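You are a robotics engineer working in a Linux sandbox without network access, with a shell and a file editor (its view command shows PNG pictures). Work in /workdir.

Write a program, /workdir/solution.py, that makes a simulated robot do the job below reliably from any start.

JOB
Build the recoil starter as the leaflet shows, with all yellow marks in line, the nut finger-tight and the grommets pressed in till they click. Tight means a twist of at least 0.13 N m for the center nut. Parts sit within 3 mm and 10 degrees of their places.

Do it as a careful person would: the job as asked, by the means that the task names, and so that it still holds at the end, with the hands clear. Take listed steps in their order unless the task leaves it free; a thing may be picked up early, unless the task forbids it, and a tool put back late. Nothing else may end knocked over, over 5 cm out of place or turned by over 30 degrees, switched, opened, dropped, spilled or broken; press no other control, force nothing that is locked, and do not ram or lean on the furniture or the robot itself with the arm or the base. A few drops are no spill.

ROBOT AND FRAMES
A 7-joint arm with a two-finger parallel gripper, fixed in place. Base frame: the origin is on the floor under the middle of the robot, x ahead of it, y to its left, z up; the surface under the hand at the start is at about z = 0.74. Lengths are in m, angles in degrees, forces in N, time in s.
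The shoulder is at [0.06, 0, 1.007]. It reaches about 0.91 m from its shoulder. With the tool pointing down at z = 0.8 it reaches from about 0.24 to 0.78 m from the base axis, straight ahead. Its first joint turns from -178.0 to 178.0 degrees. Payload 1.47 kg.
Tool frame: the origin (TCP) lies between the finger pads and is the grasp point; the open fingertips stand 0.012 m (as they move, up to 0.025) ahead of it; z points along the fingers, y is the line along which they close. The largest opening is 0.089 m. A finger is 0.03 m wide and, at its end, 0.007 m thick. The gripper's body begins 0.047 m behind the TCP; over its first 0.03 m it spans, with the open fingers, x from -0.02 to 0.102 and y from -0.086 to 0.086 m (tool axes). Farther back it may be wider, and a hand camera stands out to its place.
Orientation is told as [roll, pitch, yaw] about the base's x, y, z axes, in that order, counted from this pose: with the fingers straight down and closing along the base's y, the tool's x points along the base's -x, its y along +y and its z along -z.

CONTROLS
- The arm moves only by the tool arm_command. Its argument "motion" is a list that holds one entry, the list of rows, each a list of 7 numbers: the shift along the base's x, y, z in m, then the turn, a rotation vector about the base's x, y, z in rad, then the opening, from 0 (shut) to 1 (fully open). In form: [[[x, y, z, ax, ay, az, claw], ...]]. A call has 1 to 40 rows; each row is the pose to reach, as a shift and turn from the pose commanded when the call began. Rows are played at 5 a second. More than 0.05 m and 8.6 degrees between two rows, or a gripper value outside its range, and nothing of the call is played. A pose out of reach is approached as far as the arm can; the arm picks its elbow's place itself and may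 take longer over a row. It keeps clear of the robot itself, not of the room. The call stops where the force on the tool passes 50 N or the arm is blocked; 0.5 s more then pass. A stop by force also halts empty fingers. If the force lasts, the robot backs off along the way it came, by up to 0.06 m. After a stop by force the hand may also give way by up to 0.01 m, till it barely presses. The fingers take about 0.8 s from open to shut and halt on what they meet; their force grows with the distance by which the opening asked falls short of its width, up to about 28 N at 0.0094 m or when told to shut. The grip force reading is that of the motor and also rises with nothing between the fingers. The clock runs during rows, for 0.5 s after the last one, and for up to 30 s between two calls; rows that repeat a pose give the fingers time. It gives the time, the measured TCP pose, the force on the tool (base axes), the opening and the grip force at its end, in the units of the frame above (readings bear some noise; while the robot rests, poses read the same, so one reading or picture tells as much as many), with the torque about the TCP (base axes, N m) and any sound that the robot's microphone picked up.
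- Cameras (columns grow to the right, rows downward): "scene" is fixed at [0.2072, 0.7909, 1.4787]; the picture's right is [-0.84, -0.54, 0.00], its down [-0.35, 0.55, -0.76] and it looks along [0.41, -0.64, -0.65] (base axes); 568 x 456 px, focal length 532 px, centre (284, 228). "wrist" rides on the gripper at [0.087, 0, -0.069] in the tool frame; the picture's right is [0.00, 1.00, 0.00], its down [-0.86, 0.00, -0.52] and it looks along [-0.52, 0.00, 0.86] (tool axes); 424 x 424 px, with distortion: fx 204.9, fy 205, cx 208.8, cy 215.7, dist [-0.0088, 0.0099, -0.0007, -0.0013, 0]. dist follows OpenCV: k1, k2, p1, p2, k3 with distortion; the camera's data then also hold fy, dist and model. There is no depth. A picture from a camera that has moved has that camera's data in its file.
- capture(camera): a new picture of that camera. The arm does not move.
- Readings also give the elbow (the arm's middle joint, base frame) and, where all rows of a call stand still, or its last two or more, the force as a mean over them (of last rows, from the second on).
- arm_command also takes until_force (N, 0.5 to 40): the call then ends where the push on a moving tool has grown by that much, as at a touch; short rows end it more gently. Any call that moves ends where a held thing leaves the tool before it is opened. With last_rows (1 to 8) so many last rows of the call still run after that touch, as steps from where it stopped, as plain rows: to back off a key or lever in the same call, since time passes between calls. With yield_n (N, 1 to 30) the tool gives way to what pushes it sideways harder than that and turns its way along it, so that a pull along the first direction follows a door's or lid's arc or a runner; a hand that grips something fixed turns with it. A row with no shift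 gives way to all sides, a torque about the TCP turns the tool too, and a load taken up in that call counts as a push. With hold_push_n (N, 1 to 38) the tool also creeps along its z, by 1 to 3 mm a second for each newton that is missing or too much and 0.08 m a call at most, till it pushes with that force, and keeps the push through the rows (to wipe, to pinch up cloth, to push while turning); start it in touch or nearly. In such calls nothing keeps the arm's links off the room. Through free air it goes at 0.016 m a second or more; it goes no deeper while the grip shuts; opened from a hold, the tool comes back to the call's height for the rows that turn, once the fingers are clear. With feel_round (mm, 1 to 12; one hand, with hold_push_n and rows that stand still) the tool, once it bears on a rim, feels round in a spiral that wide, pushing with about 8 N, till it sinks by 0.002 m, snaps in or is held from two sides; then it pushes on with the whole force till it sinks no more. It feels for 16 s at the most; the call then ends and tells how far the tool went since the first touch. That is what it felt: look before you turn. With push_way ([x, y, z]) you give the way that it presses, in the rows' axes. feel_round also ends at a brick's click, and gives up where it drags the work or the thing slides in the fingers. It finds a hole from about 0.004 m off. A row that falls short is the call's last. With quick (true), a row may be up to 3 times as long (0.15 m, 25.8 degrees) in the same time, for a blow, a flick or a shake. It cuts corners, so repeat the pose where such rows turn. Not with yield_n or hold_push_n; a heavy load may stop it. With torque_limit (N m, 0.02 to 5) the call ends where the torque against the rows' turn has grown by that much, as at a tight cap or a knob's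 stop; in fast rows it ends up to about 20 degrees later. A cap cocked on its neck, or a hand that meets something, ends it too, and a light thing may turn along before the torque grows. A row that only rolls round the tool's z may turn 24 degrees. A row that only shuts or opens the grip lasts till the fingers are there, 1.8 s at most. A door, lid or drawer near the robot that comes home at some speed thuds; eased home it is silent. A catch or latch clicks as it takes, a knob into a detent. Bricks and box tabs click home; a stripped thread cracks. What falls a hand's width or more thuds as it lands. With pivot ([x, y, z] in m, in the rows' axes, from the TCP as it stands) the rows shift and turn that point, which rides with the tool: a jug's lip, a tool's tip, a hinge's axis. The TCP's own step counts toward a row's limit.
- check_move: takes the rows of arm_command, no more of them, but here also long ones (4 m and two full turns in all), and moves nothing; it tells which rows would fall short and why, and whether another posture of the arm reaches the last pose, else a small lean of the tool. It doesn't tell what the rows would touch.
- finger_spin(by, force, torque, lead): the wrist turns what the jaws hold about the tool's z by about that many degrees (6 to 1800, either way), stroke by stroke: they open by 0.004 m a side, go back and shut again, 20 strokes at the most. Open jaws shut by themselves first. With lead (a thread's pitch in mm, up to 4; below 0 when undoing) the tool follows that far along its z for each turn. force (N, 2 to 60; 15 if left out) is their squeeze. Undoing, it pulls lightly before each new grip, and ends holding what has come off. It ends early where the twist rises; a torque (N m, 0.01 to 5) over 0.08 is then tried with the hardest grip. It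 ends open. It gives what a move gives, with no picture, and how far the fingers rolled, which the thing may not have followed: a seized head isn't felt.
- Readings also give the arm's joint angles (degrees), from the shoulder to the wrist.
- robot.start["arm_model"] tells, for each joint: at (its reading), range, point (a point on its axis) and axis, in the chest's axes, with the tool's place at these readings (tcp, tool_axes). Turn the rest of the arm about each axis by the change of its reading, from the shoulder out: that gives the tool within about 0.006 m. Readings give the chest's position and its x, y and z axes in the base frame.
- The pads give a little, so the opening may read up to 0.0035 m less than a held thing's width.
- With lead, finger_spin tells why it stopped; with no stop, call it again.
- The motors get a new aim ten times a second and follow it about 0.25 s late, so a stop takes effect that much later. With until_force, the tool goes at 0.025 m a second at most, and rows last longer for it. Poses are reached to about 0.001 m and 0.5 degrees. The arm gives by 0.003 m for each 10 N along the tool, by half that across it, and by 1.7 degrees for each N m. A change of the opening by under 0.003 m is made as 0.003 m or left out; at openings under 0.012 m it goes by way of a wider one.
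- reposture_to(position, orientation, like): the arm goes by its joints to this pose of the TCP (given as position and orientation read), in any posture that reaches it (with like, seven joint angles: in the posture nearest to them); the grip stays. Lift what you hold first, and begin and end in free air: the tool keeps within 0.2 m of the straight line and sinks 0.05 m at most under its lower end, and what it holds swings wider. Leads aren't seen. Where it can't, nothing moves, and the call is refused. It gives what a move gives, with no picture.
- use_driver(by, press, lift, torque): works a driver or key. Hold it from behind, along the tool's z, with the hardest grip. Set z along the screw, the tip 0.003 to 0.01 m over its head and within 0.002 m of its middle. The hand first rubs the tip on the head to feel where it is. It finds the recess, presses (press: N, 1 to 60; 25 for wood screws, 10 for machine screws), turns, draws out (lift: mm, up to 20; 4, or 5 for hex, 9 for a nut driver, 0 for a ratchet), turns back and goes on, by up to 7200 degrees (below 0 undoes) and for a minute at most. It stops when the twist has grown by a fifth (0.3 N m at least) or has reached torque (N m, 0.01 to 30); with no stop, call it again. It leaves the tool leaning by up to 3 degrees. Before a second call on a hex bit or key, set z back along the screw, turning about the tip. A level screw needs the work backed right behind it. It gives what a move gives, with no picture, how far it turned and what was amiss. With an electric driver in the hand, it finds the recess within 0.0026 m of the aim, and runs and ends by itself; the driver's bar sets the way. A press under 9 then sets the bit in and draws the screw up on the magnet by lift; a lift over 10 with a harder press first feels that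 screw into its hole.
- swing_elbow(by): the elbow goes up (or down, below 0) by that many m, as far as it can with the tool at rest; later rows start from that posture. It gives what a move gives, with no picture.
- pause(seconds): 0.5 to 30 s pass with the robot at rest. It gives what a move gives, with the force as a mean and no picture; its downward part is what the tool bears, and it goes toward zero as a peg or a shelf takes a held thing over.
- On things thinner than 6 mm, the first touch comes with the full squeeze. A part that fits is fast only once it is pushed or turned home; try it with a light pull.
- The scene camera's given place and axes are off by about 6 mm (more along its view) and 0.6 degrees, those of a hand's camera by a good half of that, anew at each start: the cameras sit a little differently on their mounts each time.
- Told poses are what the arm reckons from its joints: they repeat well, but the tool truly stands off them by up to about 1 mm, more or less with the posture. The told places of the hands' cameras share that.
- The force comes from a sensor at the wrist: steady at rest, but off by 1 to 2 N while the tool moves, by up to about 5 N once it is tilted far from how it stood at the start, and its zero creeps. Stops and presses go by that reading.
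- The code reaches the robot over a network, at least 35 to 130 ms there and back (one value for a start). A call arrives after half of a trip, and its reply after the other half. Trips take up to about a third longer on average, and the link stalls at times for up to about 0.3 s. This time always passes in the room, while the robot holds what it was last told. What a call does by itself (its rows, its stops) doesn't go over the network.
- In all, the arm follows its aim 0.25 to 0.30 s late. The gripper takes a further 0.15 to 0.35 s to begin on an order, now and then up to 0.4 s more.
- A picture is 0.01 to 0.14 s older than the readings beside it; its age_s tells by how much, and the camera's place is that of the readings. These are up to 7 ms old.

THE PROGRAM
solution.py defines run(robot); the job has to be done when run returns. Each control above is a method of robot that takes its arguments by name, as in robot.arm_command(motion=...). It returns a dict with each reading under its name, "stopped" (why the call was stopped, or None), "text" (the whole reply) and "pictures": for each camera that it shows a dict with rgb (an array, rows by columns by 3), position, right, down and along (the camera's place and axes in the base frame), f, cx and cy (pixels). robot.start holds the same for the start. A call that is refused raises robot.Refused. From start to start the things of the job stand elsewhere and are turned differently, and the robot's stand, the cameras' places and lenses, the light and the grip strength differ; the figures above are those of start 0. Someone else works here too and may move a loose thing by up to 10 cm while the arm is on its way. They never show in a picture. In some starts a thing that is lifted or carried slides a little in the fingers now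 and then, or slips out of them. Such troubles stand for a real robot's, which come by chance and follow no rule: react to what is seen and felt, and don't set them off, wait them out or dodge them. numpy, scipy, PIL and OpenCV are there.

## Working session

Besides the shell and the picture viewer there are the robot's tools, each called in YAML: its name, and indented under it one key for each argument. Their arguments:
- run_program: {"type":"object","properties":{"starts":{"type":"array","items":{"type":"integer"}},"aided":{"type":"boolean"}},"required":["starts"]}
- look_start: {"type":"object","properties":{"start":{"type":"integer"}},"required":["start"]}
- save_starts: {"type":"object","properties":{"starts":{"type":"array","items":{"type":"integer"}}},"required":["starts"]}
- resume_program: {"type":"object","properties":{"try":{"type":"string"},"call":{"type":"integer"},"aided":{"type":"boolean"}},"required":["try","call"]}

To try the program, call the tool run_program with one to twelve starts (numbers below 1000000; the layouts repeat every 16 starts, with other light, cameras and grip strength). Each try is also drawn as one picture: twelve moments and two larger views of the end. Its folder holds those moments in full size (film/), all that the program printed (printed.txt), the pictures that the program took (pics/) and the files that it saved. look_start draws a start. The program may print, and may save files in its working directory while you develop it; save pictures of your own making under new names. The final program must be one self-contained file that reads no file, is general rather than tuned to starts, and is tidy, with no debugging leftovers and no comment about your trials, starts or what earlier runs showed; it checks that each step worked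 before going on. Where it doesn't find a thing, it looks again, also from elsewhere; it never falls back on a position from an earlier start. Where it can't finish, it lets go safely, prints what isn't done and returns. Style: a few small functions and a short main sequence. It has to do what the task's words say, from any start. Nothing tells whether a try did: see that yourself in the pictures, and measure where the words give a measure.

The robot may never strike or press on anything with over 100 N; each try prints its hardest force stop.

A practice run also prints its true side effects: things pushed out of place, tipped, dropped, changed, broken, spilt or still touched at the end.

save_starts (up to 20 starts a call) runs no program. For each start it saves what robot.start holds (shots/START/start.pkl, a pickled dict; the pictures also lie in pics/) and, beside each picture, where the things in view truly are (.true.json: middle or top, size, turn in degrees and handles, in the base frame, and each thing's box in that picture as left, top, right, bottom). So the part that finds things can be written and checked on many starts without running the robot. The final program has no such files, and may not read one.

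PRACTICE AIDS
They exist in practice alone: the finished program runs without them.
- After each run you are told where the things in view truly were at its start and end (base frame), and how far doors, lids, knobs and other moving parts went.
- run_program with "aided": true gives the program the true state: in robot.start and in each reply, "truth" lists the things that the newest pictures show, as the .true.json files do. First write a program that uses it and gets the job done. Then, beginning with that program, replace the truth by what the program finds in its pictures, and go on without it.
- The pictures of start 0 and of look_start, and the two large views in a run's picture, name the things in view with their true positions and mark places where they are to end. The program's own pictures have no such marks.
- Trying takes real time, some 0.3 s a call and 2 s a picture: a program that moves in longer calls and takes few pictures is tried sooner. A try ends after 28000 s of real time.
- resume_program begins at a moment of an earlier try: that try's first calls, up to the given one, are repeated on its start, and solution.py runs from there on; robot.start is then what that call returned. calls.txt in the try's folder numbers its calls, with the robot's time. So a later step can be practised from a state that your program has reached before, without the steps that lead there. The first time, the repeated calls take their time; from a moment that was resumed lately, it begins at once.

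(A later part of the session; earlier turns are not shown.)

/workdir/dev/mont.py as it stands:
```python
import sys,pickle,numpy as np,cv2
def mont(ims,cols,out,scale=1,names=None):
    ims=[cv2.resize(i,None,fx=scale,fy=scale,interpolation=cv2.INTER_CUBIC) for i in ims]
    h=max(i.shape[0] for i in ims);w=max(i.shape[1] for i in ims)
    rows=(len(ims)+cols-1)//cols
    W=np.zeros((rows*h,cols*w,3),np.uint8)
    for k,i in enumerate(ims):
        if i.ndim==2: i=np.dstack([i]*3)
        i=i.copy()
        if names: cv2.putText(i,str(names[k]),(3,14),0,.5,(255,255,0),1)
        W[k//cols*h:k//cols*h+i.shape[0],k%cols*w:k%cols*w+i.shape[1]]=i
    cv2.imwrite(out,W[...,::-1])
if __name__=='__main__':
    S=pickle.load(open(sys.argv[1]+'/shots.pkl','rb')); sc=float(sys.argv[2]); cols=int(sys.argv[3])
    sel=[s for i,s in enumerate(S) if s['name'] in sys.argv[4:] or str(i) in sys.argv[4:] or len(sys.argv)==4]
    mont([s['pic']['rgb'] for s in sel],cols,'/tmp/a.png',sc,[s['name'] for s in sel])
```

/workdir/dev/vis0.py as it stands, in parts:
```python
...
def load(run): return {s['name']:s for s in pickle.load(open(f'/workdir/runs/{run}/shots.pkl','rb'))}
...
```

```bash
cd /workdir; cat > /tmp/t1.py <<'E'
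exec(open('/workdir/dev/common.py').read())
L=pickle.load(open('runs/006_start0/log.pkl','rb'))
for i,(n,k,r) in enumerate(L):
    if n=='finger_spin' or 'feel_round' in k or i in (151,169):
        print(i,n,{a:b for a,b in r.items() if a not in('text','pictures','truth','joint angles','elbow','chest position','chest axes','ft_torque','orientation')})
        print('    ',[l for l in r['text'].split('\n')[7:] if not l.startswith(('chest','joint','elbow'))])
E
python3 /tmp/t1.py; cat runs/006_start0/printed.txt | head -70 | cut -c1-220
```

```text
45 arm_command {'stopped': 'stopped in row 5: it sank and bears again, or is held from two sides; the commanded pose is now the measured one', 'time_s': 87.1, 'position': [0.6406, 0.201, 0.8085], 'ft_force': [0.1, 0.4, -0.8], 'mean force': [-0.6, 0.52, 6.11], 'grip_width': 0.0449, 'grip_force': 28.2, "joints allow a turn about the tool's z of": [200.0, -240.0], 'the tool went since the first touch': [-0.001, 0.0003, -0.0005], 'stopped in row 5': 'it sank and bears again, or is held from two sides; the commanded pose is now the measured one'}
     ['grip_force: 28.2', 'the tool went since the first touch: [-0.001, 0.0003, -0.0005]', 'stopped in row 5: it sank and bears again, or is held from two sides; the commanded pose is now the measured one']
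151 capture {'stopped': None, 'taken': ''}
     []
154 finger_spin {'stopped': None, 'time_s': 317.6, 'position': [0.6406, 0.1998, 0.8343], 'ft_force': [-0.1, 0.3, -0.2], 'mean force': [-0.08, 0.11, -0.06], 'grip_width': 0.0265, 'grip_force': 0.1, 'fingers rolled': 1090.0, 'strokes': 7}
     ['grip_force: 0.1', 'fingers rolled: 1090.0', 'strokes: 7']
155 finger_spin {'stopped': None, 'time_s': 379.0, 'position': [0.6409, 0.2003, 0.8317], 'ft_force': [0.0, 0.2, 0.0], 'mean force': [0.08, 0.2, 0.05], 'grip_width': 0.0265, 'grip_force': 0.0, 'fingers rolled': 890.0, 'strokes': 6}
     ['grip_force: 0.0', 'fingers rolled: 890.0', 'strokes: 6']
156 finger_spin {'stopped': 'the twist at the wrist rose to the torque asked for', 'time_s': 412.4, 'position': [0.6405, 0.2001, 0.8304], 'ft_force': [-0.1, -0.1, 0.0], 'mean force': [-0.16, 0.0, -0.13], 'grip_width': 0.0265, 'grip_force': 0.1, 'fingers rolled': 182.0, 'strokes': 4}
     ['grip_force: 0.1', 'fingers rolled: 182.0', 'strokes: 4', 'stopped: the twist at the wrist rose to the torque asked for']
169 capture {'stopped': None, 'taken': ''}
     []
171 arm_command {'stopped': 'stopped in row 5: it sank and bears again, or is held from two sides; the commanded pose is now the measured one', 'time_s': 441.3, 'position': [0.5935, 0.12, 0.8037], 'ft_force': [0.2, 0.0, 0.3], 'mean force': [-1.35, 0.04, 7.73], 'grip_width': 0.0189, 'grip_force': 28.0, "joints allow a turn about the tool's z of": [210.0, -210.0], 'the tool went since the first touch': [-0.0014, -0.0003, -0.0012], 'heard': 'snap', 'stopped in row 5': 'it sank and bears again, or is held from two sides; the commanded pose is now the measured one'}
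     ['grip_force: 28.0', 'the tool went since the first touch: [-0.0014, -0.0003, -0.0012]', 'heard: snap', 'stopped in row 5: it sank and bears again, or is held from two sides; the commanded pose is now the measured one']
187 arm_command {'stopped': 'stopped in row 5: it sank and bears again, or is held from two sides; the commanded pose is now the measured one', 'time_s': 466.8, 'position': [0.733, 0.2003, 0.8038], 'ft_force': [0.1, -0.1, 0.7], 'mean force': [-3.33, -1.74, 8.37], 'grip_width': 0.0189, 'grip_force': 27.9, "joints allow a turn about the tool's z of": [190.0, -190.0], 'the tool went since the first touch': [-0.0012, -0.0008, -0.0072], 'heard': 'snap', 'stopped in row 5': 'it sank and bears again, or is held from two sides; the commanded pose is now the measured one'}
     ['grip_force: 27.9', 'the tool went since the first touch: [-0.0012, -0.0008, -0.0072]', 'heard: snap', 'stopped in row 5: it sank and bears again, or is held from two sides; the commanded pose is now the measured one']
203 arm_command {'stopped': 'stopped in row 5: it sank and bears again, or is held from two sides; the commanded pose is now the measured one', 'time_s': 500.2, 'position': [0.594, 0.2793, 0.8036], 'ft_force': [0.9, 0.3, 0.6], 'mean force': [-1.43, -0.59, 7.63], 'grip_width': 0.0184, 'grip_force': 27.9, "joints allow a turn about the tool's z of": [210.0, -200.0], 'the tool went since the first touch': [-0.0009, -0.0009, -0.0013], 'heard': 'snap', 'stopped in row 5': 'it sank and bears again, or is held from two sides; the commanded pose is now the measured one'}
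     ['grip_force: 27.9', 'the tool went since the first touch: [-0.0009, -0.0009, -0.0013]', 'heard: snap', 'stopped in row 5: it sank and bears again, or is held from two sides; the commanded pose is now the measured one']
0.98 0.96 0.98 0.96 0.93 0.97 0.98 cal [-4.700e-01  2.450e+00  1.000e-02 -2.280e+00  1.470e+00 -1.179e+01] [-0.07  0.91 -0.04] 0.26 [640.7, 200.3, 751.3] y-179.8 t0.0
spring cassette top [746.2, 4.0, 740.0] y166.2 t0.0 0.97 both [746.2, 4.0, 740.1] y166.1 t0.0 0.94 tilt 0
   grasp True 0.0559 28.2 [0.3, 0.0, 0.4] [746.1, 4.5, 740.1] y166.3 t0.0 0.8 held [ 0.03  0.26 24.56]
   hover 0.0559 slide [-0.   0.   0.   0.   0.   5.9] 0.81 [0.4 0.1 0.4 3.8 0.8 7.4] 0.82 None
    above [ 0.1 -0.5 67.2] [-0.1, 0.1, -0.7] 0.0559 ['joint angles: [48.9, 42.1, -39.7, 87.8, 29.4, 60.9, 1.7]']
    down [ 0.1 -0.1 -0.4] [-0.6, 0.2, 0.4] 0.0559 ['joint angles: [46.6, 47.6, -35.6, 89.5, 32.4, 53.5, 0.0]', "stopped in row 26: the force on the tool changed by as much as was asked; the commanded pose now lies on the
   placed [641.2, 200.6, 751.2] y-178.3 t0.0 0.71 goal [640.7, 200.3, 751.3] y-179.8 t0.0
rope pulley top [721.1, 456.0, 740.0] y-144.7 t0.0 1.0 both [721.0, 455.7, 740.7] y-144.8 t0.0 0.96 tilt 24
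   grasp True 0.0449 28.2 [0.4, 0.5, -0.3] [720.9, 455.8, 740.7] y-144.7 t0.0 0.94 held [-17.9    0.3   38.77]
   hover 0.0449 slide [ 1.  -0.   0.  -0.  -0.  40.9] 0.43 [-0.5  0.1 -2.8  2.  -1.9 42.4] 0.92 None
    above [-0.1 -0.1 55.3] [-0.3, 0.2, -1.9] 0.0449 ['joint angles: [63.8, 31.4, -45.2, 113.4, 28.9, 23.5, 2.9]']
    down [0.5 0.5 3.2] [-0.9, 0.2, 0.2] 0.0449 ["stopped in row 20: the force on the tool changed by as much as was asked; the commanded pose now lies on the row's line, as far along as the tool got"]
    felt [0.  0.2 2.5] [0.1, 0.4, -0.8] 0.0449 ['joint angles: [58.3, 36.2, -37.4, 114.4, 32.2, 15.5, 1.6]', 'the tool went since the first touch: [-0.001, 0.0003, -0.0005]', 'stopped in row 5: it sank and bears again, o
   placed [640.0, 200.9, 763.6] y-176.9 t0.0 0.89 goal [640.7, 200.3, 763.3] y-179.8 t0.0
pulley [640.4, 200.7, 764.0] y-177.0 t0.0 0.908
starter pawl top [528.1, 74.5, 740.0] y-5.5 t0.0 0.96 both [528.1, 74.5, 740.6] y-5.7 t0.0 0.93 tilt 0
   grasp True 0.014 27.1 [-0.2, 0.0, 0.0] [528.2, 74.7, 740.6] y-6.2 t0.0 0.58 held [ 0.08  0.15 29.56]
   hover 0.014 slide [-0.   0.   0.   0.   0.   6.6] 0.63 [-1.   2.7 -2.3 41.1 87.8  8.4] 0.72 None
    above [-0.5 -0.4 14.2] [-0.1, 0.0, -0.1] 0.014 ['joint angles: [67.2, 46.4, -58.4, 100.0, 45.0, 60.2, 78.8]']
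    down [0.6 0.  0.3] [0.0, -0.1, 0.6] 0.014 ["stopped in row 7: the force on the tool changed by as much as was asked; the commanded pose now lies on the row's line, as far along as the tool got"]
   placed [597.2, 199.9, 775.6] y-86.1 t0.0 0.83 goal [596.5, 198.4, 777.4] y-87.0 t0.0
starter pawl top [598.6, 45.0, 740.0] y0.8 t0.0 0.99 both [598.6, 44.9, 740.7] y0.8 t0.0 0.96 tilt 0
   grasp True 0.014 26.1 [-0.1, 0.0, 0.3] [598.7, 45.1, 740.7] y0.1 t0.0 0.61 held [ 0.51  0.11 30.28]
   hover 0.014 slide [ 0.  -0.   0.   0.  -0.  -2.1] 0.61 [-1.5 -0.6 -1.7 19.4 28.1 -2. ] 0.72 None
    above [-0.1 -0.2 14.3] [-0.2, 0.2, 0.0] 0.014 ['joint angles: [40.1, 44.2, -33.3, 85.0, 25.6, 58.8, -33.1]']
    down [1.2 0.3 0.1] [-0.6, 0.6, 3.9] 0.014 ['joint angles: [39.6, 45.3, -32.4, 85.3, 26.2, 57.1, -33.4]']
   placed [664.8, 164.0, 776.3] y32.1 t0.0 0.74 goal [664.4, 163.8, 777.4] y33.0 t0.0
starter pawl top [638.4, -3.1, 740.0] y12.1 t0.0 1.0 both [638.2, -3.0, 741.1] y12.0 t0.0 0.87 tilt 0
   grasp True 0.014 26.2 [0.1, 0.1, 0.3] [638.3, -3.1, 741.1] y11.7 t0.0 0.62 held [-0.53  0.19 30.09]
   hover 0.014 slide [-0.   0.   0.   0.   0.   2.1] 0.79 [  1.8   0.2  -1.6  66.2 -40.   18.6] 0.8 None
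    above [-0.5  0.1 13.4] [0.1, 0.3, 0.1] 0.014 ['joint angles: [28.6, 43.4, -9.5, 79.3, 7.7, 57.9, -136.1]']
    down [-0.3 -0.1  0.5] [0.3, 0.1, 0.5] 0.014 ["stopped in row 7: the force on the tool changed by as much as was asked; the commanded pose now lies on the row's line, as far along as the tool got"]
   placed [661.3, 239.4, 775.9] y153.4 t0.0 0.78 goal [660.4, 239.9, 777.4] y153.0 t0.0
friction spring top [557.6, 500.7, 748.0] y173.0 t0.0 1.0 both [557.5, 500.8, 748.4] y173.0 t0.0 0.99 tilt 1
   grasp True 0.0221 28.3 [0.0, 0.2, 0.3] [557.0, 499.4, 748.4] y173.0 t0.0 0.56 held [-2.02  0.55 27.78]
   hover 0.0221 slide [-0.1  0.3  0.   0.   0.   0. ] 0.75 [  0.4   0.    0.1 -54.4 -55.9   0.6] 0.81 None
    above [-0.  -0.2 30.1] [-0.2, 0.2, 0.0] 0.0221 ['joint angles: [46.7, 40.0, -36.1, 88.9, 26.4, 58.7, -15.6]']
    down [-0.   0.1  0.1] [-0.2, 0.1, 0.5] 0.0221 ['joint angles: [45.8, 42.3, -34.3, 90.0, 27.6, 55.2, -16.3]', "stopped in row 14: the force on the tool changed by as much as was asked; the commanded pose now lies on t
   placed [640.5, 200.8, 787.4] y146.9 t0.0 0.81 goal [640.7, 200.3, 787.8] y146.9 t0.0
pawl retainer top [826.7, -107.1, 740.0] y149.0 t0.0 0.83 both [826.5, -107.1, 740.6] y149.0 t0.0 0.84 tilt 17
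   grasp True 0.0281 28.0 [0.0, 0.0, 0.2] [826.0, -107.7, 740.6] y149.0 t0.0 0.86 held [-12.64   0.25  29.33]
   hover 0.0281 slide [ 0.1 -0.1  0.   0.   0.   0. ] 0.7 [ 0.3  0.1  0.7  8.9 -7.6 -0. ] 0.68 None
    above [-0.3  0.1 21.9] [-0.2, 0.2, -0.8] 0.0281 ['joint angles: [50.9, 30.8, -34.8, 107.3, 30.3, 32.7, -19.9]']
    down [ 0.2 -0.2 -3.1] [0.1, 0.4, -0.8] 0.0281 ['joint angles: [50.2, 33.7, -33.6, 107.5, 33.9, 30.3, -22.5]']
   placed [640.8, 200.8, 790.4] y175.9 t0.0 0.81 goal [640.7, 200.3, 796.3] y175.9 t0.0
copper washer top [555.6, 445.4, 756.0] y-180.0 t0.0 0.77 both [555.5, 445.4, 756.7] y-180.0 t0.0 0.73 tilt 0
   grasp True 0.0221 27.7 [-0.1, 0.4, 0.1] [555.2, 445.8, 756.7] y-180.0 t0.0 0.89 held [-0.83  0.14 23.77]
   hover 0.0221 slide [ 0.  -0.1  0.   0.   0.   0. ] 0.93 [-0.6 -0.2 -0.7 22.5  3.5 -0.2] 0.91 None
    above [-0.1 -0.2 11.6] [0.2, 0.4, 0.2] 0.0221 ['joint angles: [47.8, 41.6, -38.1, 87.9, 28.4, 60.2, -16.5]']
    down [ 0.3 -0.  -2.7] [0.2, 0.1, 0.2] 0.0221 ['joint angles: [47.3, 42.8, -37.3, 88.4, 29.0, 58.6, -16.8]']
   placed [638.4, 199.5, 799.3] y-161.0 t0.0 0.59 goal [640.7, 200.3, 806.3] y-161.0 t0.0
center nut top [555.4, 390.4, 748.0] y-178.0 t0.0 1.0 both [555.4, 390.3, 748.7] y-178.5 t0.0 1.0 tilt 0
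   grasp True 0.0173 28.1 [0.2, 0.3, -0.1] [554.8, 390.7, 748.7] y-176.0 t0.0 1.0 held [7.000e-02 1.000e-02 2.813e+01]
   hover 0.0173 slide [ -0.1  -0.3   0.    0.   -0.  -14. ] 1.0 [  0.8   0.    0.8   1.3 -16.9  -8.6] 1.0 None
    above [0.2 0.2 6.7] [0.0, 0.3, -0.2] 0.0173 ['joint angles: [47.5, 41.2, -37.8, 87.5, 27.5, 60.9, -16.1]']
    down [-0.2 -0.  -1.3] [-0.2, 0.1, 0.1] 0.0168 ["stopped in row 5: the force on the tool changed by as much as was asked; the commanded pose now lies on the row's line, as far along as the tool got"]
    spin [-0.2 -0.1 -5.2] [-0.1, 0.3, -0.2] 0.0265 ['joint angles: [45.1, 40.7, -34.3, 88.9, 26.5, 58.3, 174.3]', 'fingers rolled: 1090.0', 'strokes: 7']
    spin [ 0.2  0.3 -7.8] [0.0, 0.2, 0.0] 0.0265 ['joint angles: [40.5, 39.0, -27.8, 89.5, 21.2, 56.3, 167.9]', 'fingers rolled: 890.0', 'strokes: 6']
    spin [-0.1 -0.  -9.1] [-0.1, -0.1, 0.0] 0.0265 ['joint angles: [16.5, 35.8, 3.0, 90.1, -1.8, 54.0, 17.5]', 'fingers rolled: 182.0', 'strokes: 4', 'stopped: the twist at the wrist rose to the torque asked for']
   placed [638.6, 200.6, 808.0] y127.2 t0.0 0.24 goal [640.7, 200.3, 811.3] y140.9 t0.0
mounting grommet top [535.7, 5.1, 746.0] y-180.0 t0.0 1.0 both [535.6, 5.1, 746.8] y-180.0 t0.0 1.0 tilt 0
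   grasp True 0.0184 28.1 [0.0, 0.2, -0.1] [535.4, 4.9, 746.8] y-180.0 t0.0 0.86 held [-0.19  0.2  35.22]
   hover 0.0184 slide [ 0. -0.  0.  0.  0.  0.] 0.97 [  0.7   0.1   0.4  -1.1 -16.6   0. ] 0.97 None
    above [-0.2 -0.2 12.7] [-0.1, 0.0, -0.3] 0.0184 ['joint angles: [13.3, 25.7, -0.8, 108.9, 0.6, 45.5, -0.6]']
    down [0.3 0.2 6.7] [-0.3, -0.2, -0.3] 0.0184 ["stopped in row 4: the force on the tool changed by as much as was asked; the commanded pose now lies on the row's line, as far along as the tool got"]
    felt [-0.2  0.2  0.6] [0.2, 0.0, 0.3] 0.0189 ['joint angles: [13.0, 25.6, -0.5, 112.1, 0.8, 40.2, -0.8]', 'the tool went since the first touch: [-0.0014, -0.0003, -0.0012]', 'heard: snap', 'stopped in row 5: it sank 
   placed [595.4, 120.5, 769.5] y-168.0 t0.0 1.0 goal [594.9, 120.1, 767.9] y-168.0 t0.0
mounting grommet top [536.0, -45.1, 746.0] y-180.0 t0.0 1.0 both [535.9, -45.2, 746.7] y-180.0 t0.0 1.0 tilt 0
   grasp True 0.0179 26.1 [0.1, 0.0, -0.1] [535.3, -45.2, 746.7] y-180.0 t0.0 0.84 held [-0.82  0.25 34.99]
   hover 0.0179 slide [-0. -0.  0.  0.  0.  0.] 0.8 [ 0.7  0.5  0.8 16.3  2.3  0.1] 0.84 None
```

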